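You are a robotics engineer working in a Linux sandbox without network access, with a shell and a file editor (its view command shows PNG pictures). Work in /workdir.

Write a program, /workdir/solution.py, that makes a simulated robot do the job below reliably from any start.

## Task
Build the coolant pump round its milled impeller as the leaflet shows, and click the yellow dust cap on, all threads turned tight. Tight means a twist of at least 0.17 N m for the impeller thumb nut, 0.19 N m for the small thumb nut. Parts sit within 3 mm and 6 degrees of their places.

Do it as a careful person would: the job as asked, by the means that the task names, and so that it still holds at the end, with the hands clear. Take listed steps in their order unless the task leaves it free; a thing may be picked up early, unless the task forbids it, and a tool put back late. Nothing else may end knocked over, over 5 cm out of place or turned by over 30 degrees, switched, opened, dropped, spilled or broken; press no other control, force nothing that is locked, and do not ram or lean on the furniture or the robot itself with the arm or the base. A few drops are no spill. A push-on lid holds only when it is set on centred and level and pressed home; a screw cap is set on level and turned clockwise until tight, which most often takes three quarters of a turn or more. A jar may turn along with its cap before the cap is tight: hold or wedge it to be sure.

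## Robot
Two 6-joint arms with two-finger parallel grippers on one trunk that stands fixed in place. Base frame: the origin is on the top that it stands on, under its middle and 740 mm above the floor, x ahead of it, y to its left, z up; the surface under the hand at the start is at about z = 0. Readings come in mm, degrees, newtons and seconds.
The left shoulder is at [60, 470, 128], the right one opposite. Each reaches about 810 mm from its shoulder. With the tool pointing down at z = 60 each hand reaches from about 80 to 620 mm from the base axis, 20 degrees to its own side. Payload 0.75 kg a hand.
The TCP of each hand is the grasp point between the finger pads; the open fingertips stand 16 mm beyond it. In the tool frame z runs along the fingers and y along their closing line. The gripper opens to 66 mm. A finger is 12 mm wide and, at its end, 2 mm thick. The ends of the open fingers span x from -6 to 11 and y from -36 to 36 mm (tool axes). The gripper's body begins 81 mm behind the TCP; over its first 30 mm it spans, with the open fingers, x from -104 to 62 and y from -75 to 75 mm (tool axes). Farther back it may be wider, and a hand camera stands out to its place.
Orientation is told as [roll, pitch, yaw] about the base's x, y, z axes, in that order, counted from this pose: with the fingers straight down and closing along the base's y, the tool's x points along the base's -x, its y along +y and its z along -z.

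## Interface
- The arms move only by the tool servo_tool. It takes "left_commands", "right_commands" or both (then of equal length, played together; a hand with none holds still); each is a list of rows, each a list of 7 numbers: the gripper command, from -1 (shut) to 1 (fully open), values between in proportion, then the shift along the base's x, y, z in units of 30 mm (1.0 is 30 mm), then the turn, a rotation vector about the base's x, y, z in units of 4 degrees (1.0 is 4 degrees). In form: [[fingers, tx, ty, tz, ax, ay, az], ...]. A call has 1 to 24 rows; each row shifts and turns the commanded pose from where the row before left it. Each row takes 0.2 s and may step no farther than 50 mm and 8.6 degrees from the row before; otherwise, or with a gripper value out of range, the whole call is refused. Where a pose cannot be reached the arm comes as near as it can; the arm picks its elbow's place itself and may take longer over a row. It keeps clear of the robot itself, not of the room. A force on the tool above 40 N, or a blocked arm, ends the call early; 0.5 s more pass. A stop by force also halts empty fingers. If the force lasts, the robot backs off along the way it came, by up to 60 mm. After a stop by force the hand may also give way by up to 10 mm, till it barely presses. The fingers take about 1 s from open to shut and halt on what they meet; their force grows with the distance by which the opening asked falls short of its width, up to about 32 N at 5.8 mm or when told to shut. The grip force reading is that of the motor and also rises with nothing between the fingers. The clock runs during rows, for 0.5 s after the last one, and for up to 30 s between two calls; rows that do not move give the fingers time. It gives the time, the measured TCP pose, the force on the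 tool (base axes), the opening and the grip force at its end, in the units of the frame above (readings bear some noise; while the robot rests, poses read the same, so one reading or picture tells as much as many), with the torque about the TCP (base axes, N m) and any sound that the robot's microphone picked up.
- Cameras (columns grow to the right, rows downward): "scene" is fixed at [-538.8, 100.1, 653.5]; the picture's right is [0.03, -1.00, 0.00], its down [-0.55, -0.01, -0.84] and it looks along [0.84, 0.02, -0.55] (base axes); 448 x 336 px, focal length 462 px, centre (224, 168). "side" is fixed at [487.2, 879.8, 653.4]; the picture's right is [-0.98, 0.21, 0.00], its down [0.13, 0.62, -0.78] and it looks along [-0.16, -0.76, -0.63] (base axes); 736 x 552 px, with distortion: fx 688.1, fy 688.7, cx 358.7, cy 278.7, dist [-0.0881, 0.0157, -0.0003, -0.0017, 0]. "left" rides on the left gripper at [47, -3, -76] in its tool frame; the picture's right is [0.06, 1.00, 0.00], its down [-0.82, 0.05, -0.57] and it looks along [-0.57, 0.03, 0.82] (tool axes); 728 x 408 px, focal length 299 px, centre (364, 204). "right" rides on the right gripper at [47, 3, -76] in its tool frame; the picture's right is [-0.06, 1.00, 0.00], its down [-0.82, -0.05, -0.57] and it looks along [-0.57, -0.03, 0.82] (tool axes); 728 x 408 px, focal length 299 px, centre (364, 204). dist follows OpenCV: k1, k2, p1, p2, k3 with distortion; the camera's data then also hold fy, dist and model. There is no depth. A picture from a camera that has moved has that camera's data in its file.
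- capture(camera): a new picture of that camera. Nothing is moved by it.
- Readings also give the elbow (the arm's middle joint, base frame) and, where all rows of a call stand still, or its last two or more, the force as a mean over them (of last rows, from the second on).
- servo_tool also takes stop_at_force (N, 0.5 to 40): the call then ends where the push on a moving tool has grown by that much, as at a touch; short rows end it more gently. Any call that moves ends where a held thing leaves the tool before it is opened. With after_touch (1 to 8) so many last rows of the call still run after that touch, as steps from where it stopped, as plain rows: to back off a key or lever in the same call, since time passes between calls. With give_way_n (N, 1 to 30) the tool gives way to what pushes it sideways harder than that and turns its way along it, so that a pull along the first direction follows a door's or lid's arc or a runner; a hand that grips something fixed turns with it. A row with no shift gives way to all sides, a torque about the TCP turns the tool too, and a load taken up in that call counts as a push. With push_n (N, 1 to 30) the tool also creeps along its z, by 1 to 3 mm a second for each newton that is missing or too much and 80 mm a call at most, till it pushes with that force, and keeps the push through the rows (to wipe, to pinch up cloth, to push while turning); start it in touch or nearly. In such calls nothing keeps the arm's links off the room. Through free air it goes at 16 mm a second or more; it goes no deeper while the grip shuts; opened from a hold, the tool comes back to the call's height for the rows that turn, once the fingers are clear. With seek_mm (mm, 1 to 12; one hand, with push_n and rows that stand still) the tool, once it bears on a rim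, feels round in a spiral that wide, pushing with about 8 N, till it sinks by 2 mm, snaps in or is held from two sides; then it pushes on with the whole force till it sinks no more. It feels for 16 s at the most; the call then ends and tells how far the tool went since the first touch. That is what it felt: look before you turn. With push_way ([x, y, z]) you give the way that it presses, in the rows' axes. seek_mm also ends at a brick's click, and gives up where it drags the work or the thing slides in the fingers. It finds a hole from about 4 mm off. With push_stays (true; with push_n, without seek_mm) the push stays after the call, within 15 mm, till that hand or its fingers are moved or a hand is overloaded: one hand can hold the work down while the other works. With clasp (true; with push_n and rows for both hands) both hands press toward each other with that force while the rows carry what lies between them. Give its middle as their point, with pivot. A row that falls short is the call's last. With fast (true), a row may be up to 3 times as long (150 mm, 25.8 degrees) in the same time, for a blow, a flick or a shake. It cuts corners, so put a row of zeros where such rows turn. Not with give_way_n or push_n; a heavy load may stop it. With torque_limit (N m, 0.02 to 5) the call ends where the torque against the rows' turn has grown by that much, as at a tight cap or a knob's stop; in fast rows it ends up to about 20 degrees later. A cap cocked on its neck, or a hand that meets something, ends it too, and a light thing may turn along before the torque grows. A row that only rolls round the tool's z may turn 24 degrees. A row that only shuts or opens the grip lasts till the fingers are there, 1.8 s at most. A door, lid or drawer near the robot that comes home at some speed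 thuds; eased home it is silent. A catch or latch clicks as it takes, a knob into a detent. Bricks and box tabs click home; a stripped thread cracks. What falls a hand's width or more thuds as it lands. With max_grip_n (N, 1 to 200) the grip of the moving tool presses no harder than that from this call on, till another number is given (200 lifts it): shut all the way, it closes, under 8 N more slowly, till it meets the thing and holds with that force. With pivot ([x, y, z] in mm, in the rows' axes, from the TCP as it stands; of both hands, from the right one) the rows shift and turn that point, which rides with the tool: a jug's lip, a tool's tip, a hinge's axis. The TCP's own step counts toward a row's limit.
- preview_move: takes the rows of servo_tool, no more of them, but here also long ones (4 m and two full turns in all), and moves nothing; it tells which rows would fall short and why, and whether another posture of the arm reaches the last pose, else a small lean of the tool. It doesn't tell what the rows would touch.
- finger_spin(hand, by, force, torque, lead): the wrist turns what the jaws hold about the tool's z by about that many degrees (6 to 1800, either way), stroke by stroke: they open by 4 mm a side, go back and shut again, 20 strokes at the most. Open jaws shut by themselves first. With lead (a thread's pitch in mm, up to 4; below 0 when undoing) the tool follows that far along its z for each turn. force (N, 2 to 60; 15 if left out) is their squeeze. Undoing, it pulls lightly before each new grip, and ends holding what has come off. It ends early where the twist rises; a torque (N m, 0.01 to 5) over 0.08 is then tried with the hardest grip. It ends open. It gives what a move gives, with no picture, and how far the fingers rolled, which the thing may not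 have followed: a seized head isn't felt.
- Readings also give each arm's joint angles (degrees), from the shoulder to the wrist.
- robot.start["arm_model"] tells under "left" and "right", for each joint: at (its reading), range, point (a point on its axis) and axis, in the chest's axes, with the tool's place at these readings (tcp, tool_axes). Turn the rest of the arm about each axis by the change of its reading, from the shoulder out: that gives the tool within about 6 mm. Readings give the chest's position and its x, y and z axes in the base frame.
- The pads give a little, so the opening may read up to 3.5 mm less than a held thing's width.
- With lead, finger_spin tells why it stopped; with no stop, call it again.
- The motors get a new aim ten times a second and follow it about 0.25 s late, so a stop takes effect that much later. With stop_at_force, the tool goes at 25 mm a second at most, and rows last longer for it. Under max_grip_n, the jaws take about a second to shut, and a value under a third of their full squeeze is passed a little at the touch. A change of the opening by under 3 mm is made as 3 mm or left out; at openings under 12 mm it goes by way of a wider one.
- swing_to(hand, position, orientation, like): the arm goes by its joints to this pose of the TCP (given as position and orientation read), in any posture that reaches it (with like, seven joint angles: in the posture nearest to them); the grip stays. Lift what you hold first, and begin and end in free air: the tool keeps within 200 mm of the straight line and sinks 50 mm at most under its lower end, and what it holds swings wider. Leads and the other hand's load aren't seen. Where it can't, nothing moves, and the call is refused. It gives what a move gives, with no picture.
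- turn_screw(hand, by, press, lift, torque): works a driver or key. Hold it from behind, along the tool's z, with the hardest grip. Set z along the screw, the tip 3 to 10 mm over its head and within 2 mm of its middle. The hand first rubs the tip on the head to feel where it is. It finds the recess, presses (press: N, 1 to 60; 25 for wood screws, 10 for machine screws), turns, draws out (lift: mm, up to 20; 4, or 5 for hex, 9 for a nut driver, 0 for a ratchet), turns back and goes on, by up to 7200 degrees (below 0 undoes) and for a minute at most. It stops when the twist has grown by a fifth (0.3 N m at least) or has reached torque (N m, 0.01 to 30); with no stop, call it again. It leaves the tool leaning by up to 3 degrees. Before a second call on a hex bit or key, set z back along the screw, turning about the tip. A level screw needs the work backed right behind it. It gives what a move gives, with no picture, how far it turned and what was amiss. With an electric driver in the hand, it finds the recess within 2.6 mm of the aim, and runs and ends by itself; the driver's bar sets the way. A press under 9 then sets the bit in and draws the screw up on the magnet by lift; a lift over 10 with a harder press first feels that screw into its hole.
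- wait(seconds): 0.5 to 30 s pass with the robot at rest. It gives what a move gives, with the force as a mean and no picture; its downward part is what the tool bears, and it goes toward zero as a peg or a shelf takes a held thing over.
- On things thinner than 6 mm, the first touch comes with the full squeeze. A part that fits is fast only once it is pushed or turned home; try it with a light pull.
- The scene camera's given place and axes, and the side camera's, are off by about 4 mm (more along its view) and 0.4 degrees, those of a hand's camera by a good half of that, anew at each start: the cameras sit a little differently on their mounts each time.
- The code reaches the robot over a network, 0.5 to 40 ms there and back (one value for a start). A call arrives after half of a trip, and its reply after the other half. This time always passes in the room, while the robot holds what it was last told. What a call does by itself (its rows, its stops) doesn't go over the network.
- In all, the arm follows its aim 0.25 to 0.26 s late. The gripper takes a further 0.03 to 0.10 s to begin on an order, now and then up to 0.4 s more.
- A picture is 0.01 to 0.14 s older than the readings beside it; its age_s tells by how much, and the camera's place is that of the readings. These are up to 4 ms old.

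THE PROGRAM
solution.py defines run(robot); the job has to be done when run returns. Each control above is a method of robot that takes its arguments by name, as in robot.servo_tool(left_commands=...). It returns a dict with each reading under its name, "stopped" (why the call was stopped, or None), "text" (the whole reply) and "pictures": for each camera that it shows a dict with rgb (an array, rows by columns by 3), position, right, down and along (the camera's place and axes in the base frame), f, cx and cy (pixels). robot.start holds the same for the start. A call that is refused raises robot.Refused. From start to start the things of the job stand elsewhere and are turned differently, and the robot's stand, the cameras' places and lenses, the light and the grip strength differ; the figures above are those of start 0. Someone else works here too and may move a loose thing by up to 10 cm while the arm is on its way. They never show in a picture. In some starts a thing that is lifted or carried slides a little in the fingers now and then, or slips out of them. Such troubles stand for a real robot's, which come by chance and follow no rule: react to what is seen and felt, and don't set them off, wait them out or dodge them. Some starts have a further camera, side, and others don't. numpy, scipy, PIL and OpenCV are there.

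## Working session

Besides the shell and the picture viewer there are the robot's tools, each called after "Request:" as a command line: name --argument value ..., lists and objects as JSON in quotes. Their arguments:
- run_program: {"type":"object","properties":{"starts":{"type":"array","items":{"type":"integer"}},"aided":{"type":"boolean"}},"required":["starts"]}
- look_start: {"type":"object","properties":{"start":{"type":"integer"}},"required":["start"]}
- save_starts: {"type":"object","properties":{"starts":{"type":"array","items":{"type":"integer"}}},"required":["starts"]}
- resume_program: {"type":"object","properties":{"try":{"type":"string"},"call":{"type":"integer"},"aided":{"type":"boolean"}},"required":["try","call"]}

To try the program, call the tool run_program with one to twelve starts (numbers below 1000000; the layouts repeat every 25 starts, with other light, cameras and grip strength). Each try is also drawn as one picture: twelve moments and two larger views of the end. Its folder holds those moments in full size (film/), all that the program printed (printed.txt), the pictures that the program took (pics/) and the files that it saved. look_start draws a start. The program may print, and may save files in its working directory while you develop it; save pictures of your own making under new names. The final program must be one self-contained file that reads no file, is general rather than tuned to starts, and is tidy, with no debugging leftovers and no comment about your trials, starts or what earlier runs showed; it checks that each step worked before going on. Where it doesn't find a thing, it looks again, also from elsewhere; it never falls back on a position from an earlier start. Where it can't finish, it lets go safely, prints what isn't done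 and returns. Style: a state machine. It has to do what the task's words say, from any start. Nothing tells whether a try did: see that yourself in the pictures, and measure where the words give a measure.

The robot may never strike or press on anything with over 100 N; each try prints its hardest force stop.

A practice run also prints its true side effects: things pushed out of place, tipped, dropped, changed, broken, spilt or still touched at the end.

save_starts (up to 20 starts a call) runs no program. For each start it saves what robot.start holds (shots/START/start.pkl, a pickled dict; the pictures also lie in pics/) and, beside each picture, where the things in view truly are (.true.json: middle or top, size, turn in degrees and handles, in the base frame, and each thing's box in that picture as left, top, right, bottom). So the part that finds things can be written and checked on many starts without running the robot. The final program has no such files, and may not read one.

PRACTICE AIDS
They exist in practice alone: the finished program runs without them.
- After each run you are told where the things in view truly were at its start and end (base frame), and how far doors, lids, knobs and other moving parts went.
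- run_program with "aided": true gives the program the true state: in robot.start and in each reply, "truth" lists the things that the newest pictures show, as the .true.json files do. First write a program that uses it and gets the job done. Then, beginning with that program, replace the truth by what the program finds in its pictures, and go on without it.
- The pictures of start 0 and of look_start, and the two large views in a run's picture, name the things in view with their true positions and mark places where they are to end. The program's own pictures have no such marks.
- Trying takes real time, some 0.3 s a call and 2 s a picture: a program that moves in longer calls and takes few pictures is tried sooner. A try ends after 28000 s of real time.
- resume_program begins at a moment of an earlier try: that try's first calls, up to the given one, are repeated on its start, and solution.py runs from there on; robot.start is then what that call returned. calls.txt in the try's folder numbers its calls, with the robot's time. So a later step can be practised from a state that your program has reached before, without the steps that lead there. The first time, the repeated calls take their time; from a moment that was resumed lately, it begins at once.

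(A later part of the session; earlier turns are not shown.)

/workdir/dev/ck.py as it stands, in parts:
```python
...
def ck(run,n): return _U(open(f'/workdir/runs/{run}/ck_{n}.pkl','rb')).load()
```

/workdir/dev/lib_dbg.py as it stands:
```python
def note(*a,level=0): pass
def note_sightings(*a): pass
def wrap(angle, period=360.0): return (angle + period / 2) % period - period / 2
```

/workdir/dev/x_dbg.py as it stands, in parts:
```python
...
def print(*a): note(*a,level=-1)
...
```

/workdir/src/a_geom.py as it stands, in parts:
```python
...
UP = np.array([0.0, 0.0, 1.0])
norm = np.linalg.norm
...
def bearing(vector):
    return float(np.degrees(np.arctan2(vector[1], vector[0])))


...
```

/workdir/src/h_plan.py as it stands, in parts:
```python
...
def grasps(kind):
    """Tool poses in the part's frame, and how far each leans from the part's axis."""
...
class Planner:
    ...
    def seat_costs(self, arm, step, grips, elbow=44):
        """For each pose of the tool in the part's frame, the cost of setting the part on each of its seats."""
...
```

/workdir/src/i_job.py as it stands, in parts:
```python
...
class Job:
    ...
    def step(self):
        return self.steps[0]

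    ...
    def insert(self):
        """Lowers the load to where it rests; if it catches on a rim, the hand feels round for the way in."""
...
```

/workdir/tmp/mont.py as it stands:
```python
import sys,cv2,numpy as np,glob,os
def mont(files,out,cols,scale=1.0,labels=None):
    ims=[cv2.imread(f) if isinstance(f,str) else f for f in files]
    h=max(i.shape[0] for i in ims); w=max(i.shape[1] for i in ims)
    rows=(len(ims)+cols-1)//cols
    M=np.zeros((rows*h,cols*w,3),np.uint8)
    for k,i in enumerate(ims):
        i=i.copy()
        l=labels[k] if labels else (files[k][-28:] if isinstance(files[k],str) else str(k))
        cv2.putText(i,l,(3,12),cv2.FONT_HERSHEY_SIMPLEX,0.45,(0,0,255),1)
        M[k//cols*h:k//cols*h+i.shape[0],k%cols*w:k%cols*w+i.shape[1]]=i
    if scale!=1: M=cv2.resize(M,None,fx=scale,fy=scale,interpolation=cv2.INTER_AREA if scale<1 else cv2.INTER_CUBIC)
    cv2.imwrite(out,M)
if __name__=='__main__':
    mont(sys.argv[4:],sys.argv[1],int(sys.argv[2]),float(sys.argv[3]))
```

```bash
cd /workdir && grep -v "^[23] " runs/042_start20809/log.txt | tail -32 | cut -c1-260; for s in 20801 20802; do echo == $s; grep -v "^[23] " runs/042_start$s/log.txt | grep -B12 -A8 "slipped" | cut -c1-220; done
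```

```text
1 [450]   spot share 0.90 [ 0.1  0.3  0.1 -0.1  0.5  0.1]
1 [454]   at grasp [-0.9 -0.4 -0.3 -0.7 -0.1  0.4]
1 [456]   load share 0.78 [ 1.3  0.4 -0.  -0.1  0.5 -1.8] w 7.70
1 [459]   load share 0.89 [-0.   0.  -0.   0.   0.1 -0.1] w 7.70
0 [459] == align casing t=0
1 [459]   overview [52.5 48.  57.9 68.6 45.3 49.2 44.2 52.3]
1 [463]   load share 0.81 [-0.   0.1 -0.1  0.2 -0.1  0. ] w 7.70
1 [463]   pedestal True share 0.69 n 54 [ 0.   0.4  0.8  0.4  0.1 -0.1]
1 [468]   pedestal True share 0.75 n 48 [ 0.4  0.1 -0.4  0.2 -0.1  0.1]
1 [470]   load share 0.82 [-0. -0. -0. -0.  0.  0.] w 7.70
1 [472]   off 2 [-0.1  0.1  0.8] [-0.2 -0.1 -0.7]
0 [472] == insert casing t=0
1 [486]   lower 3.00 [ 0.3 -0.4 -0.5] [1.3, -3.5, 13.6]
0 [486] == release casing t=544
0 [489] == check casing t=547
1 [490]   pedestal True share 0.71 n 68 [-0.   0.1  0.7  0.1 -0.1 -0.1]
0 [490]  CHECK casing share 0.85 n 118 [ 0.   0.1 -0.4  0.3 -0.1 -0.3] seat 0.85 others 0.30
0 [490]    truth pump casing [ 1.4 -0.  60. ] [40.0, 80.0] tilt 0 ped [276.0, 120.0] -135.00
0 [490] == next_step inlet cover t=0
0 [490] == find inlet cover t=0
0 [490] == approach inlet cover t=0
0 [490]  plan right lean 0 direct False [ 68.1  -6.6 137.9  -6.   48.3  -5.6] [ 158.1 -245.     0.8]
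1 [496]   sees inlet-cover 156,-246 0.86/1.4, dowel-holder 177,-89 0.81/0.9, dust-cap 113,85 0.90/0.8, small-nut 159,-6 0.72/0.8
1 [496]  plan right lean 0 direct False [ 68.5  -6.9 138.5  -6.   48.   -4.8] [ 155.5 -246.3   -0.1]
0 [497] == pick inlet cover t=0
1 [501]   spot share 0.92 [ 1.1 -0.3  0.6 -0.4  0.1 -0.2]
1 [505]   at grasp [-0.  -0.4 -0.4  0.2  0.2  0.4]
1 [507]   load share 0.90 [-0.1 -0.3  0.  -0.3 -0.1 -0.1] w 33.40
1 [510]   load share 0.83 [ 0.  0.  0.  0. -0.  0.] w 33.40
0 [510] == set_down inlet cover t=0
-1 [510] Giving up: there is no free place on the table
-1 [513] Not done: inlet cover, small thumb nut, small thumb nut, small thumb nut, dust cap
== 20801
0 [212]    truth dowel pin [  0.  -52.3  46. ] [26.0, 66.0] tilt 0 ped [276.0, 120.0] -135.00
0 [212] == next_step impeller t=0
0 [212] == find impeller t=0
0 [212] == approach impeller t=0
0 [212]  plan left lean 0 direct True [-19.2  12.7 111.8   0.6  55.3 -25.2] [407.6 349.2  -0.6]
1 [215]   sees impeller-impeller 408,349 0.89/1.5, casing-casing 557,284 0.71/1.1, impeller-nut 354,503 0.74/1.6
1 [215]  plan left lean 0 direct True [-19.2  12.6 111.7   0.6  55.5 -26.2] [408.  349.4   0. ]
0 [216] == pick impeller t=0
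1 [220]   spot share 0.89 [ 0.2  0.2  0.3  0.   0.1 -1.1]
1 [224]   at grasp [ 0.4  0.3 -0.1 -0.2  0.5 -1.3]
1 [226]   load share 0.90 [-0.   0.  -0.   0.1  0.1  0.2] w 18.20
0 [227]   stopped: stopped in row 4 (left hand): the held thing left the tool; the commanded pose is now the measured one
-1 [227] Trouble: the impeller has slipped out of the fingers
0 [227] == recover impeller t=227
0 [230] == carry_on impeller t=231
0 [230] == find impeller t=231
0 [230] == search impeller t=231
1 [233]   sees inlet-cover 87,195 0.81/0.3, small-nut 363,5 0.86/0.3, small-nut 111,29 0.86/0.3, small-nut 234,-34 0.86/0.3, casing-casing 566,271 0.64/0.3, dowel-holder 148,-128 0.61/0.3, impeller-impeller 419,337 0.66/
0 [233] == find impeller t=0
0 [233] == approach impeller t=0
0 [233]  plan left lean 0 direct True [-20.5  14.9 108.3   0.6  56.7 -21.8] [418.7 336.6  -0. ]
== 20802
0 [233]    truth dowel pin [  0.  -52.3  46. ] [26.0, 66.0] tilt 0 ped [276.0, 49.0] -135.00
0 [233] == next_step impeller t=0
0 [233] == find impeller t=0
0 [233] == approach impeller t=0
0 [233]  plan left lean 0 direct True [-36.9  -3.4 133.4   0.7  47.9   7.2] [278.1 314.1  -0.9]
1 [239]   sees impeller-impeller 276,316 0.84/1.6
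1 [239]  plan left lean 0 direct True [-36.7  -3.9 134.    0.7  47.8   5.2] [276.4 316.3  -0.9]
0 [240] == pick impeller t=0
1 [244]   spot share 0.75 [ 0.4  0.5  0.5  0.  -0.  -0.2]
1 [248]   at grasp [-0.5  0.5 -1.3  0.1 -0.3 -0.7]
1 [250]   load share 0.90 [-0.1 -0.4  0.  -0.1 -0.   0.1] w 18.10
0 [251]   stopped: stopped in row 3 (left hand): the held thing left the tool; the commanded pose is now the measured one
-1 [251] Trouble: the impeller has slipped out of the fingers
0 [251] == recover impeller t=250
0 [254] == carry_on impeller t=254
0 [254] == find impeller t=254
0 [254] == search impeller t=254
1 [257]   sees dowel-holder -3,-185 0.90/0.5, impeller-impeller 284,305 0.93/0.4, inlet-cover 136,-81 0.80/0.5, small-nut 137,71 0.87/0.4, small-nut 72,59 0.86/0.5, small-nut 445,-64 0.85/0.4, dust-cap 115,-266 0.73/0.5,
0 [257] == find impeller t=0
0 [257] == approach impeller t=0
0 [257]  plan left lean 0 direct True [-37.4  -1.8 131.5   0.7  48.3 -25.2] [283.8 304.8  -0.7]
```

View /workdir/runs/042_start20809/film.png

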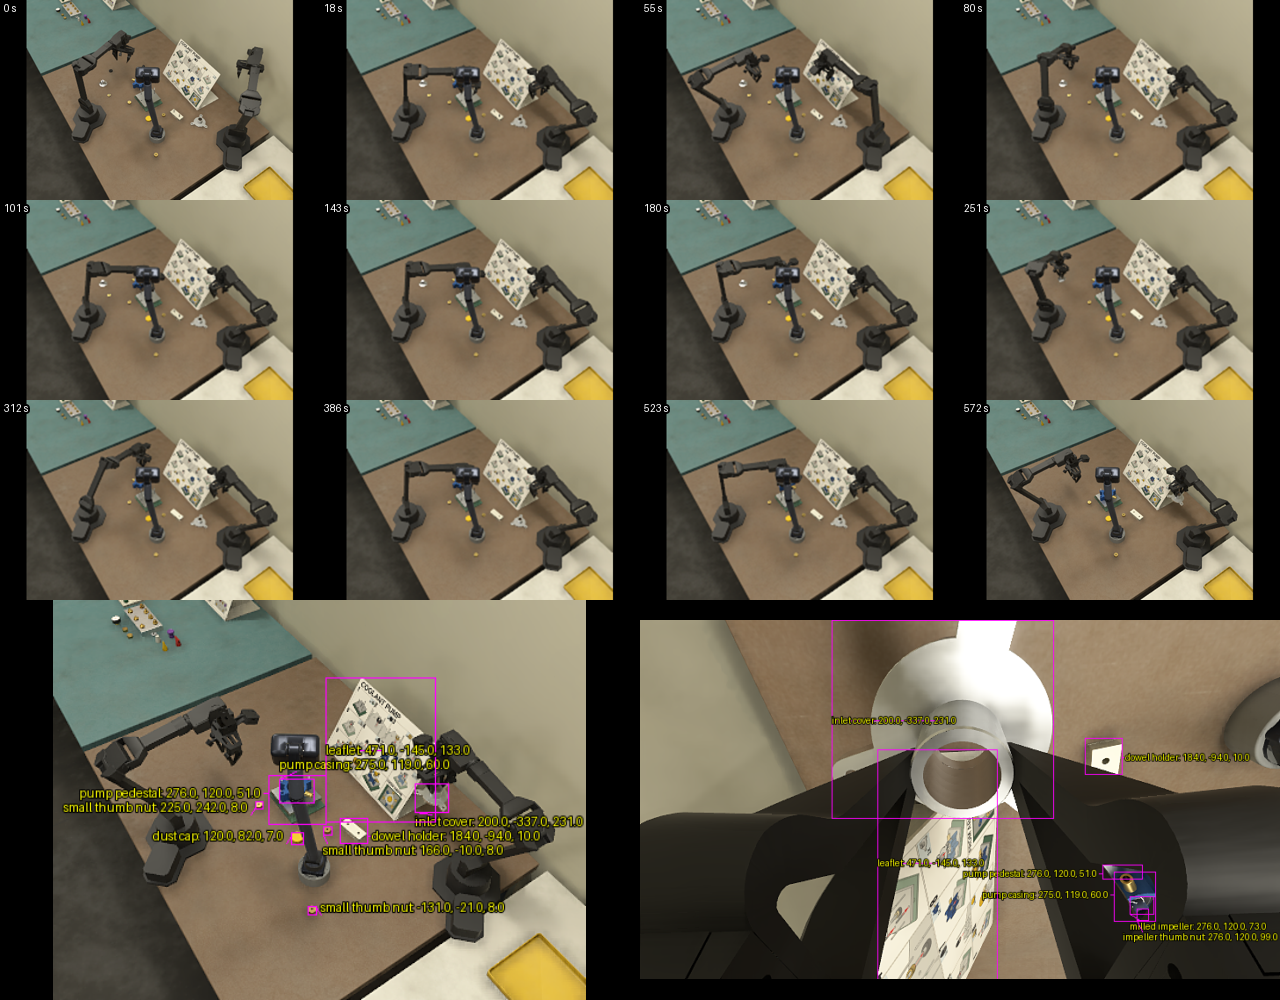

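```bash
cd /workdir && ls dev tmp | head -150 | tr '\n' ' '; echo; ls runs/042_start20809/ck_* | tr '\n' ' '; grep -l "_U(" dev/* tmp/*.py | head; grep -c "set_down" runs/04[02]*/log.txt | tr '\n' ' '
```

```text
dev: base.py build.sh ck.py ed.py h_exp.py jl.py lg lib.py lib_dbg.py plot.py shapes.py sum x_cfg.py x_dbg.py x_fric.py x_fric2.py x_id.py x_lab.py x_one.py x_spin.py x_two.py  tmp: a.png allviews.pkl b.png b1.py b2.py ba.py before.py bound.pkl c1.py c2.py c3.py c4.py c5.py c6.py c7.py c8.py cal.pkl ck_s_cap.pkl ck_s_casepick.pkl ck_s_casing.pkl ck_s_cover.pkl ck_s_first.pkl ck_s_nut.pkl ck_s_spin.pkl ck_snug377.pkl ck_snug655.pkl d1.py d2.py d3.py e.py e1.py e2.py e3.py e4.py ends_041.png exp1.py exp218.py f2.py f3.py f4.py f5.py f_misc.png f_misc2.png f_nut.png f_pin.png fake.py fall.py fing.py fing2.py fr.py fr2.py fr3.py fr4.py fr5.py g1.png g1.py i1.py inner.py inner_041.png j1.py j2.py j3.py js.pkl k1.py k2.py k3.py k4.py l1.py leaf.py log.pkl mont.py o.png o1.txt o2.txt p1.out p1.py pedviews.pkl pins.py pins_041.png r1.py s1.py s2.py s3.py s4.py s5.py s6.py s7.py src_old t1.py t10.py t11.py t12.py t13.py t14.py t15.py t2.py t3.py t4.py t5.py t6.py t7.py t8.py t9.py truth.pkl unused.py v.png v1.png v1.py v2.py v4 x_creep.py x_drop.py x_lost.py x_slip.py x_tip.py z.py 
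runs/042_start20809/ck_0.pkl runs/042_start20809/ck_101.pkl runs/042_start20809/ck_102.pkl runs/042_start20809/ck_106.pkl runs/042_start20809/ck_119.pkl runs/042_start20809/ck_131.pkl runs/042_start20809/ck_146.pkl runs/042_start20809/ck_147.pkl runs/042_start20809/ck_151.pkl runs/042_start20809/ck_164.pkl runs/042_start20809/ck_176.pkl runs/042_start20809/ck_184.pkl runs/042_start20809/ck_185.pkl runs/042_start20809/ck_189.pkl runs/042_start20809/ck_202.pkl runs/042_start20809/ck_214.pkl runs/042_start20809/ck_223.pkl runs/042_start20809/ck_224.pkl runs/042_start20809/ck_228.pkl runs/042_start20809/ck_241.pkl runs/042_start20809/ck_254.pkl runs/042_start20809/ck_267.pkl runs/042_start20809/ck_279.pkl runs/042_start20809/ck_292.pkl runs/042_start20809/ck_293.pkl runs/042_start20809/ck_297.pkl runs/042_start20809/ck_310.pkl runs/042_start20809/ck_326.pkl runs/042_start20809/ck_339.pkl runs/042_start20809/ck_352.pkl runs/042_start20809/ck_364.pkl runs/042_start20809/ck_366.pkl runs/042_start20809/ck_434.pkl runs/042_start20809/ck_435.pkl runs/042_start20809/ck_446.pkl runs/042_start20809/ck_459.pkl runs/042_start20809/ck_472.pkl runs/042_start20809/ck_489.pkl runs/042_start20809/ck_490.pkl runs/042_start20809/ck_497.pkl runs/042_start20809/ck_510.pkl runs/042_start20809/ck_57.pkl runs/042_start20809/ck_70.pkl runs/042_start20809/ck_82.pkl dev/ck.py
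dev/h_exp.py
dev/x_dbg.py
tmp/exp218.py
runs/040_start600/log.txt:0 runs/040_start601/log.txt:0 runs/040_start602/log.txt:1 runs/040_start603/log.txt:1 runs/040_start604/log.txt:0 runs/040_start605/log.txt:2 runs/040_start606/log.txt:1 runs/040_start607/log.txt:2 runs/040_start608/log.txt:0 runs/040_start609/log.txt:3 runs/040_start610/log.txt:1 runs/040_start611/log.txt:2 runs/042_start20800/log.txt:0 runs/042_start20801/log.txt:0 runs/042_start20802/log.txt:0 runs/042_start20803/log.txt:1 runs/042_start20804/log.txt:0 runs/042_start20805/log.txt:2 runs/042_start20806/log.txt:1 runs/042_start20807/log.txt:2 runs/042_start20808/log.txt:0 runs/042_start20809/log.txt:2 runs/042_start20810/log.txt:1 runs/042_start20824/log.txt:1 
```

```bash
cd /workdir && cat dev/ck.py dev/plot.py | head -60; cat dev/sum; dev/sum 042 | cut -c1-250 | head -60
```

```text
import sys; sys.path.insert(0,'/workdir/dev')
from lib import *
class _U(pickle.Unpickler):
    def persistent_load(s,p):
        if p[0]=='robot': return None
        if p[0]=='step': return STEPS[p[1]]
        if p[0]=='kind': k=[k for k in list(globals().values()) if isinstance(k,Kind) and k.name==p[1]][0].upright; return k.fallen[p[2]] if p[2:] else k
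        return globals()[p[1]]
    def find_class(s,m,n):
        import lib
        if hasattr(lib,n) and not m.startswith(('numpy','collections','builtins')): return getattr(lib,n)
        return super().find_class(m,n)
def ck(run,n): return _U(open(f'/workdir/runs/{run}/ck_{n}.pkl','rb')).load()
import numpy as np, cv2
def scatter(series,xl,yl,title='',size=(420,300)):
    W,H=size; im=np.full((H,W,3),255,np.uint8)
    X=lambda x:((np.asarray(x)-xl[0])/(xl[1]-xl[0])*(W-40)+35); Y=lambda y:(H-20-(np.asarray(y)-yl[0])/(yl[1]-yl[0])*(H-35))
    for t in np.linspace(*xl,7): cv2.line(im,(int(X(t)),15),(int(X(t)),H-20),(225,)*3); cv2.putText(im,'%.3g'%t,(int(X(t))-12,H-6),0,.33,(0,0,0))
    for t in np.linspace(*yl,7): cv2.line(im,(35,int(Y(t))),(W-5,int(Y(t))),(225,)*3); cv2.putText(im,'%.2g'%t,(2,int(Y(t))+3),0,.33,(0,0,0))
    C=[(200,0,0),(0,0,220),(0,150,0),(180,0,180),(0,160,200),(150,150,0),(80,80,80),(0,90,160),(255,120,120),(120,120,255)]
    for k,(x,y) in enumerate(series):
        for u,v in zip(X(x),Y(y)):
            if np.isfinite(u+v): cv2.circle(im,(int(u),int(np.clip(v,0,H))),1,C[k%10],-1)
    cv2.putText(im,title,(40,11),0,.4,(0,0,0)); return im
#!/bin/bash
for d in runs/$1_*; do echo "= $(basename $d): $(grep -o '== [a-z_]*' $d/log.txt | sort | uniq -c | awk '$3!~/next_step|set_up|finish|carry_on/{printf "%s %s, ",$3,$1}')"; grep -E "sought|wrong width|pedestal False|detours|preview|REFUSED|short by|set down at|SOUND" $d/log.txt | grep -v snap | cut -c3-${W:-130} | head -${N:-8}; done
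= 042_start20800: align 13, approach 14, back_off 1, calibrate 1, check 12, find 12, find_pedestal 1, insert 13, pick 14, press 1, release 12, screw 4, 
= 042_start20801: align 13, approach 14, back_off 1, calibrate 1, check 12, find 15, find_pedestal 1, insert 12, pick 14, press 1, recover 1, release 12, screw 4, search 2, 
= 042_start20802: align 13, approach 15, back_off 1, calibrate 1, check 12, find 14, find_pedestal 1, insert 12, pick 15, recover 1, release 12, screw 4, search 1, 
[486]   preview left hand would fall short: row 2 (row 2: the arm would meet the robot's body; short by 28.0 mm and 0.0 degrees;
= 042_start20803: align 12, approach 13, calibrate 1, check 12, find 12, find_pedestal 1, insert 12, pick 13, release 12, screw 4, set_down 1, 
[570]   set down at [121.   -0.1   0.4] tilt 0.31 lean 1.11 [83.6 31.9 84.1 -2.6 65.3 -5.6] 14.70
[673]   preview right hand would fall short: row 2 (row 2: the arm would meet the robot's body; short by 19.0 mm and 0.0 degrees
= 042_start20804: align 12, approach 12, calibrate 1, check 12, find 12, find_pedestal 1, insert 12, pick 12, press 1, release 12, screw 4, 
[38]   preview left hand would fall short: row 2 (row 2: the arm would meet the robot's body; short by 9.0 mm and 0.0 degrees; a
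= 042_start20805: align 14, approach 17, back_off 2, calibrate 1, check 13, find 13, find_pedestal 1, insert 13, pick 17, recover 1, release 12, retake 1, screw 5, search 1, set_down 2, 
[634]   set down at [134.8 -15.8   0.7] tilt 0.10 lean 0.61 [82.1 28.8 88.9 -2.6 63.   5.9] 12.00
[824]   preview right hand would fall short: row 2 (row 2: the arm would meet the robot's body; short by 30.0 mm and 0.0 degrees
[846]   set down at [134.9 -14.4   1. ] tilt 0.11 lean 8.66 [81.7 34.5 79.2 -1.8 75.   4.7] 10.60
= 042_start20806: align 14, approach 13, back_off 2, calibrate 1, check 12, find 13, find_pedestal 1, insert 12, pick 13, release 12, screw 4, search 1, set_down 1, 
[504]   set down at [105.4 -44.2   0.3] tilt 0.36 lean 1.49 [-84.8  39.9  68.7  -2.5  71.7  -5.5] 12.10
= 042_start20807: align 12, approach 15, calibrate 1, check 12, find 14, find_pedestal 1, insert 12, pick 14, release 12, screw 4, search 1, set_down 2, 
[482]   set down at [134.1 -14.3   0.6] tilt 0.26 lean 1.15 [81.  29.1 88.2 -0.  63.6  3.6] 11.90
[609]   set down at [136.3 -14.7   0.9] tilt 0.09 lean 2.25 [80.5 29.6 87.4  0.1 65.   3.8] 15.10
= 042_start20808: align 12, approach 12, calibrate 1, check 13, find 12, find_pedestal 1, insert 13, pick 12, recover 1, release 12, retake 1, screw 5, 
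[727]   detours [(43, 7), (44, 7), (56, 7), (62, 4)]
[732]   preview left hand would fall short: row 2 (row 2: the arm would meet the robot's body; short by 5.0 mm and 0.0 degrees; 
= 042_start20809: align 10, approach 9, back_off 3, calibrate 1, check 7, find 10, find_pedestal 1, insert 7, pick 9, release 7, screw 1, search 2, set_down 2, 
[319]   set down at [131.4 177.8  -0.3] tilt 0.75 lean 8.16 [-75.1  -0.7 135.1  -5.9  33.4  -0.4] 18.70
= 042_start20810: align 13, approach 13, back_off 1, calibrate 1, check 12, find 13, find_pedestal 1, insert 12, pick 13, release 12, screw 4, search 1, set_down 1, 
[492]   set down at [103.4  31.    1.4] tilt 0.21 lean 1.47 [86.  37.3 73.9 -1.3 69.   9.7] 9.70
= 042_start20824: align 19, approach 14, back_off 7, calibrate 1, check 12, find 12, find_pedestal 1, insert 12, pick 14, release 12, screw 4, set_down 1, 
[755]   set down at [178.6  16.6   1.1] tilt 0.28 lean 1.57 [77.4 36.6 75.3 -0.3 69.   2. ] 13.70
```

```bash
cd /workdir && cat dev/lib.py | head -20; cat > tmp/rp.py <<'EOF'
import sys; sys.path.insert(0,'/workdir/dev')
from ck import *
n,truth,job,name=ck('042_start20809',510)
room,pl=job.room,job.planner; step=job.step; kind=step.kind
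for t in room.things: print(t.kind.name,t.T[:2,3].round(),round(t.likeness,2),round(t.scale,2))
print('fixtures',[T[:3,3].round() for s,T in room.fixtures], bearing(room.fixtures[-1][1][:3,0]))
grips,leans=grasps(kind)
for a in job.arms:
    c=pl.seat_costs(a,step,grips).min(1); print(a.hand,[ (l,round(c[leans==l].min(),1)) for l in np.unique(leans)])
    c=pl.seat_costs(a,step,grips,elbow=35).min(1); print(a.hand,'elbow35',[ (l,round(c[leans==l].min(),1)) for l in np.unique(leans)])
cells=room.CELLS.reshape(-1,3)
gap=room.gap(cells[:,None]+UP*15,np.zeros(1)).reshape(room.bare.shape)
im=np.zeros(room.bare.shape+(3,),np.uint8); im[room.bare]=(120,160,200); im[gap<0]=(0,0,255); im[(gap>kind.radius+15)]+=np.array([0,80,0],np.uint8)
d=[norm(room.CELLS[...,:2]-a.linkage.shoulder[:2],axis=2) for a in job.arms]
im[(d[0]<640)&(d[1]<640),0]=255
im=cv2.resize(im[::-1,::-1],None,fx=10,fy=10,interpolation=cv2.INTER_NEAREST); cv2.imwrite('tmp/o.png',im)
EOF
python3 tmp/rp.py
```

```text
import sys,glob,pickle,json,time
sys.path.insert(0,'/workdir/tmp')
for _f in sorted(glob.glob('/workdir/src/*.py')): exec(compile(open(_f).read(),_f,'exec'))
np.set_printoptions(suppress=True,precision=2,linewidth=190)
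from mont import mont
exec(open('/workdir/dev/lib_dbg.py').read())
def overlay(pic,items,s=2,box=None,gam=1.):
    im=cv2.resize(pic.rgb[:,:,::-1],None,fx=s,fy=s,interpolation=cv2.INTER_CUBIC)
    if gam!=1: im=cv2.convertScaleAbs((im/255.)**gam*255)
    for it in items:
        sh,T=it[:2]; scr=it[2] if len(it)>2 else ()
        _,P,uv,n,w=pic.visible_edges(sh,T,scr)
        if not len(uv): continue
        off,st,br=pic.find_edges(uv,n,1.5)
        for p,o,t in zip(uv,off,st):
            cv2.circle(im,tuple(int(x) for x in np.round(((p+.5)*s-.5)*16)),int(16*max(1,s/3)),(0,255,0) if abs(o)<.8 and t>3 else (0,0,255),-1,cv2.LINE_AA,4)
    if box: im=im[int(box[1]*s):int(box[3]*s),int(box[0]*s):int(box[2]*s)]
    return im
def read_pose(r,h): return pose(r[h+'_position'],Rotation.from_euler('xyz',r[h+'_orientation'],degrees=True).as_matrix()@DOWN)
def shape_fit(make,par,free,views,rounds=6,reach=(3,2,1.5,1.5,1.5,1.5),spread=(30,30,30,8,8,8),sig=2.,verbose=True):
dowel holder [326.  88.] 0.34 0.24
small thumb nut [-139.  -19.] 0.72 0.58
dowel holder [179. -89.] 0.89 1.31
small thumb nut [216. 247.] 0.76 1.3
dust cap [113.  85.] 0.9 0.76
small thumb nut [159.  -6.] 0.72 0.83
fixtures [array([0., 0., 0.]), array([ 0.,  0., 70.]), array([ 60., 470.,   0.]), array([  60., -470.,    0.]), array([421., -66.,   0.]), array([421., -66.,   0.])] -135.0
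left [(np.int64(0), np.float64(1.8)), (np.int64(8), np.float64(1.5)), (np.int64(16), np.float64(1.3)), (np.int64(24), np.float64(1.3)), (np.int64(30), np.float64(7.7))]
left elbow35 [(np.int64(0), np.float64(1.8)), (np.int64(8), np.float64(1.5)), (np.int64(16), np.float64(1.3)), (np.int64(24), np.float64(1.3)), (np.int64(30), np.float64(7.7))]
right [(np.int64(0), np.float64(1000.0)), (np.int64(8), np.float64(1000.0)), (np.int64(16), np.float64(1000.0)), (np.int64(24), np.float64(1000.0)), (np.int64(30), np.float64(17.5))]
right elbow35 [(np.int64(0), np.float64(1000.0)), (np.int64(8), np.float64(1000.0)), (np.int64(16), np.float64(1000.0)), (np.int64(24), np.float64(30.8)), (np.int64(30), np.float64(17.5))]
```

View /workdir/tmp/o.png

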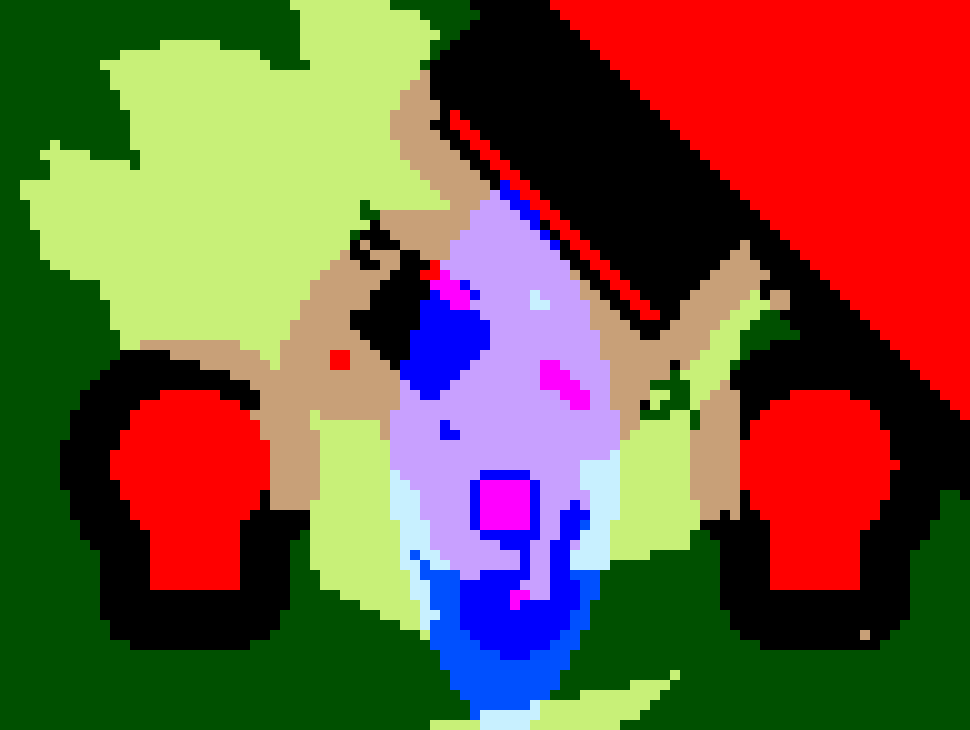

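```bash
cd /workdir && grep -v "^[23] " runs/042_start20824/log.txt | grep -B3 "== back_off" | cut -c1-170 | head -40; echo; for s in 20805 20808; do echo == $s; grep -v "^[23] " runs/042_start$s/log.txt | awk '/== screw impeller/{p=1} /== next_step casing/{p=0} p' | grep -v "pedestal True\|load share" | cut -c3-170 | tail -48; done
```

```text
1 [60]   pedestal True share 0.82 n 66 [0.  0.2 0.3 0.1 0.2 0.1]
1 [62]   load share 0.59 [-0.1 -0.1 -0.3  0.  -0.1 -0. ] w 26.50
1 [64]   off 2 [-1.1  1.3 -2.4] [0.3 0.4 0.1]
0 [64] == back_off shaft seal t=0
--
1 [171]   pedestal True share 0.71 n 71 [ 0.1 -0.8  0.4  0.1 -0.1 -0.1]
1 [173]   load share 0.76 [-0.1  0.   0.   0.1  0.1 -0. ] w 6.60
1 [175]   off 2 [-0.4  2.  -0.3] [ 0.7 -0.3  0. ]
0 [175] == back_off dowel pin t=0
--
1 [186]   pedestal True share 0.72 n 73 [ 0.1 -0.2  0.   0.  -0.   0. ]
1 [188]   load share 0.73 [-0.  0.  0.  0.  0. -0.] w 6.60
1 [190]   off 2 [1.9 0.2 2.9] [0.9 0.1 0. ]
0 [190] == back_off dowel pin t=0
--
1 [244]   pedestal True share 0.68 n 101 [ 0.1  0.  -0.1  0.3  0.  -0. ]
1 [246]   load share 0.67 [ 0.1 -0.1 -0.  -0.1 -0.1 -0. ] w 6.60
1 [248]   off 2 [-1.7 -0.1 -1. ] [-0.7  0.2 -0.2]
0 [248] == back_off dowel pin t=0
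--
1 [300]   pedestal True share 0.71 n 73 [ 0.1 -0.6 -0.2 -0.  -0.2  0.1]
1 [302]   load share 0.67 [ 0.   0.1 -0.1  0.1  0.   0.1] w 18.30
1 [304]   off 2 [-1.4 -0.   1.3] [ 0.  -0.2  0. ]
0 [304] == back_off impeller t=0
--
1 [313]   pedestal True share 0.72 n 75 [ 0.  -0.2 -0.   0.1  0.   0.1]
1 [315]   load share 0.67 [-0.   0.  -0.1  0.   0.1  0. ] w 18.30
1 [317]   off 2 [-1.4  0.7 -1.1] [-0.2 -0.2  0.1]
0 [317] == back_off impeller t=0
--
1 [562]   pedestal True share 0.67 n 47 [ 0.1 -0.6  0.7 -0.5  0.3  0.2]
1 [564]   load share 0.57 [ 0.   0.   0.1  0.1 -0.2 -0. ] w 23.40
1 [566]   off 2 [ 1.  -1.3  1. ] [ 0.4  0.1 -0.5]
0 [566] == back_off small thumb nut t=0

== 20805
[440]   tighten j6 -119.5 Tq 0.198
[441]   tighten j6 -116.6 Tq 0.108
[442]   tighten j6 -113.9 Tq 0.142
[443]   tighten j6 -111.7 Tq 0.088
[444]   tighten j6 -108.9 Tq 0.031
[448]   recentre [-2.2 -1.8 -1. ] [-0.3  1.2 -1.1]
[451]   stroke 2273 tip [-14.7  -0.9   6.5] j6 -88 w 0.0 Tq -0.01 [-3.5, 8.3, -4.0] [-0.1  1.2  1.4  0.3 -0.6  1. ]
 [451] Trouble: the fingers have lost the impeller thumb nut
[451] == recover impeller thumb nut t=503
[454] == carry_on impeller thumb nut t=506
[454] == check impeller thumb nut t=506
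[455]  CHECK impeller thumb nut share 0.72 n 11 [ 0.3 -0.1  0.1  0.1  0.3 -0. ] seat 0.72 others 0.47
[455]    truth impeller thumb nut [ 0.  0. 99.] [89.0, 110.0] tilt 0 ped [276.0, 49.0] -135.00
[455] == retake impeller thumb nut t=0
[466] == insert impeller thumb nut t=0
[466] == screw impeller thumb nut t=0
[468]   stroke 2275 tip [0.6 0.1 3.8] j6 -59 w 21.0 Tq -0.14 [-4.8, 8.1, -5.2] [ 1.1  1.2  1.3  0.3 -0.6 -0.3]
[470]   tighten j6 -57.8 Tq 0.155
[471]   tighten j6 -55.3 Tq 0.124
[472]   tighten j6 -52.6 Tq 0.154
[473]   tighten j6 -50.0 Tq 0.114
[474]   tighten j6 -47.2 Tq 0.065
[475]   tighten j6 -44.7 Tq 0.066
[481]   stroke 2295 tip [ 0.1 -0.4  5. ] j6 -129 w 20.4 Tq -0.10 [-4.0, 7.1, -0.6] [ 1.1  1.2  1.3  0.3 -0.6  1. ]
[483]   tighten j6 -127.6 Tq 0.227
[484]   tighten j6 -124.8 Tq 0.230
[485]   tighten j6 -122.8 Tq 0.229
[486]   tighten j6 -120.1 Tq 0.206
[487]   tighten j6 -117.2 Tq 0.174
[488]   tighten j6 -114.7 Tq 0.033
[489]   tighten j6 -111.9 Tq 0.084
[493]   recentre [ 1.3  2.  -2.1] [ 0.9 -0.4  1.7]
[496]   stroke 2299 tip [1.  0.9 1.7] j6 -146 w 21.2 Tq -0.15 [-3.8, 6.8, 0.0] [ 1.2  1.2  1.3  0.3 -0.6  1. ]
[498]   tighten j6 -144.4 Tq 0.137
[499]   tighten j6 -141.7 Tq 0.135
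[500]   tighten j6 -139.1 Tq 0.097
[501]   tighten j6 -136.5 Tq 0.047
[502]   tighten j6 -134.2 Tq 0.100
[503]   tighten j6 -131.9 Tq 0.155
[504]   tighten j6 -129.6 Tq 0.196
[505]   tighten j6 -126.9 Tq 0.236
[506]   tighten j6 -124.9 Tq 0.300
[507]   tighten j6 -122.5 Tq 0.259
 [507] Tight: impeller thumb nut, 0.26 N m, 6.4 turns
[507] == release impeller thumb nut t=554
[510] == check impeller thumb nut t=557
[511]  CHECK impeller thumb nut share 0.70 n 39 [ 0.4  0.  -0.5 -0.6  0.2 -0. ] seat 0.70 others 0.64
[511]    truth impeller thumb nut [ 0.  0. 99.] [89.0, 110.0] tilt 0 ped [276.0, 49.0] -135.00
== 20808
[287] == screw impeller thumb nut t=276
[289]   stroke 204 tip [-0.   0.2 10.5] j6 149 w 20.8 Tq 0.02 [-1.3, 1.0, 1.4] [ 0.9  0.5  0.2  1.1 -0.4  5.5]
[295]   stroke 504 tip [ 0.5 -0.5 10.1] j6 149 w 20.5 Tq 0.06 [2.4, -2.6, 1.0] [-0.1  0.2  0.2  0.4  0.4  5.8]
[301]   stroke 802 tip [ 0.5 -0.5  9.8] j6 149 w 20.5 Tq 0.01 [-0.2, 0.2, -0.5] [ 0.   0.2  0.3 -0.3 -0.1  3.7]
[305]   recentre [-0.4  0.8 -2.8] [ 0.1  1.4 -0.8]
[308]   stroke 1102 tip [ 1.3 -1.4  7.8] j6 149 w 20.5 Tq -0.01 [2.6, -1.9, -2.0] [-1.6 -0.3  0.1 -2.6  0.6  4.5]
[314]   stroke 1401 tip [ 0.7 -0.5  7.7] j6 149 w 20.5 Tq 0.00 [2.5, -3.0, -0.8] [-0.7 -0.3 -0.1  0.2  0.1  5.2]
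[320]   stroke 1700 tip [ 0.6 -0.7  7.4] j6 149 w 20.5 Tq 0.03 [2.5, -1.7, 0.0] [-1.  -0.3 -0.2 -0.3  0.4  5.3]
[324]   recentre [ 0.1  0.4 -3.2] [0.9 0.5 1.8]
[327]   stroke 1955 tip [0.7 0.1 0.7] j6 105 w 20.5 Tq -0.01 [-0.3, -0.1, 1.1] [-1.5  0.1 -0.  -1.2  0.8  3.5]
[328]   stroke 2000 tip [ 0.6 -0.5  0.6] j6 150 w 20.5 Tq 0.11 [-2.3, 5.3, -1.9] [-0.9 -0.   0.4 -2.2  0.3  4.4]
[332]   recentre [1.2 0.3 2.8] [-0.1 -0.2 -0.3]
[335]   stroke 2100 tip [ 0.3 -0.   4.4] j6 -50 w 20.5 Tq 0.09 [-2.8, 3.8, -1.2] [-0.1 -0.2 -0.   0.4  0.2  3.1]
[336]   stroke 2175 tip [1.6 2.8 4.4] j6 24 w 20.5 Tq -0.14 [0.6, 0.0, 3.5] [-1.   0.9  1.   0.6 -0.2 -1. ]
[338]   tighten j6 26.3 Tq 0.096
[339]   tighten j6 28.8 Tq 0.080
[340]   tighten j6 31.4 Tq 0.182
[341]   tighten j6 33.8 Tq 0.212
[342]   tighten j6 36.2 Tq 0.217
[343]   tighten j6 38.7 Tq 0.204
[344]   tighten j6 41.8 Tq 0.055
[345]   tighten j6 43.7 Tq 0.250
[346]   tighten j6 46.5 Tq 0.031
[347]   tighten j6 49.3 Tq 0.049
[351]   recentre [-1.8 -6.3 -1. ] [-0.8 -0.5  0.1]
[354]   stroke 2215 tip [-9.  -4.4  4.3] j6 -110 w 16.2 Tq -0.13 [-1.3, -7.0, 3.4] [-0.5  1.   1.   1.4  0.5  1. ]
 [354] Trouble: the fingers have lost the impeller thumb nut
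[354] == recover impeller thumb nut t=383
[357] == carry_on impeller thumb nut t=386
[357] == check impeller thumb nut t=386
[358]  CHECK impeller thumb nut share 0.76 n 39 [ 0.3  0.  -0.2 -0.6  0.2 -0. ] seat 0.76 others 0.72
[358]    truth impeller thumb nut [ 0.  0. 99.] [89.0, 110.0] tilt 0 ped [276.0, 120.0] -135.00
[358] == retake impeller thumb nut t=0
[369] == insert impeller thumb nut t=0
[369] == screw impeller thumb nut t=0
[371]   stroke 2224 tip [0.1 0.1 2.2] j6 -46 w 20.5 Tq -0.12 [3.3, -2.7, 2.6] [-0.3  1.2  0.7  1.4  0.8 -1. ]
[373]   tighten j6 -44.2 Tq 0.264
[374]   tighten j6 -41.6 Tq 0.286
 [374] Tight: impeller thumb nut, 0.29 N m, 6.2 turns
[374] == release impeller thumb nut t=404
[377] == check impeller thumb nut t=407
[378]  CHECK impeller thumb nut share 0.67 n 39 [-0.  -0.1 -0.4 -0.   0.6 -0. ] seat 0.67 others 0.61
[378]    truth impeller thumb nut [ 0.  0. 99.] [89.0, 110.0] tilt 0 ped [276.0, 120.0] -135.00
```

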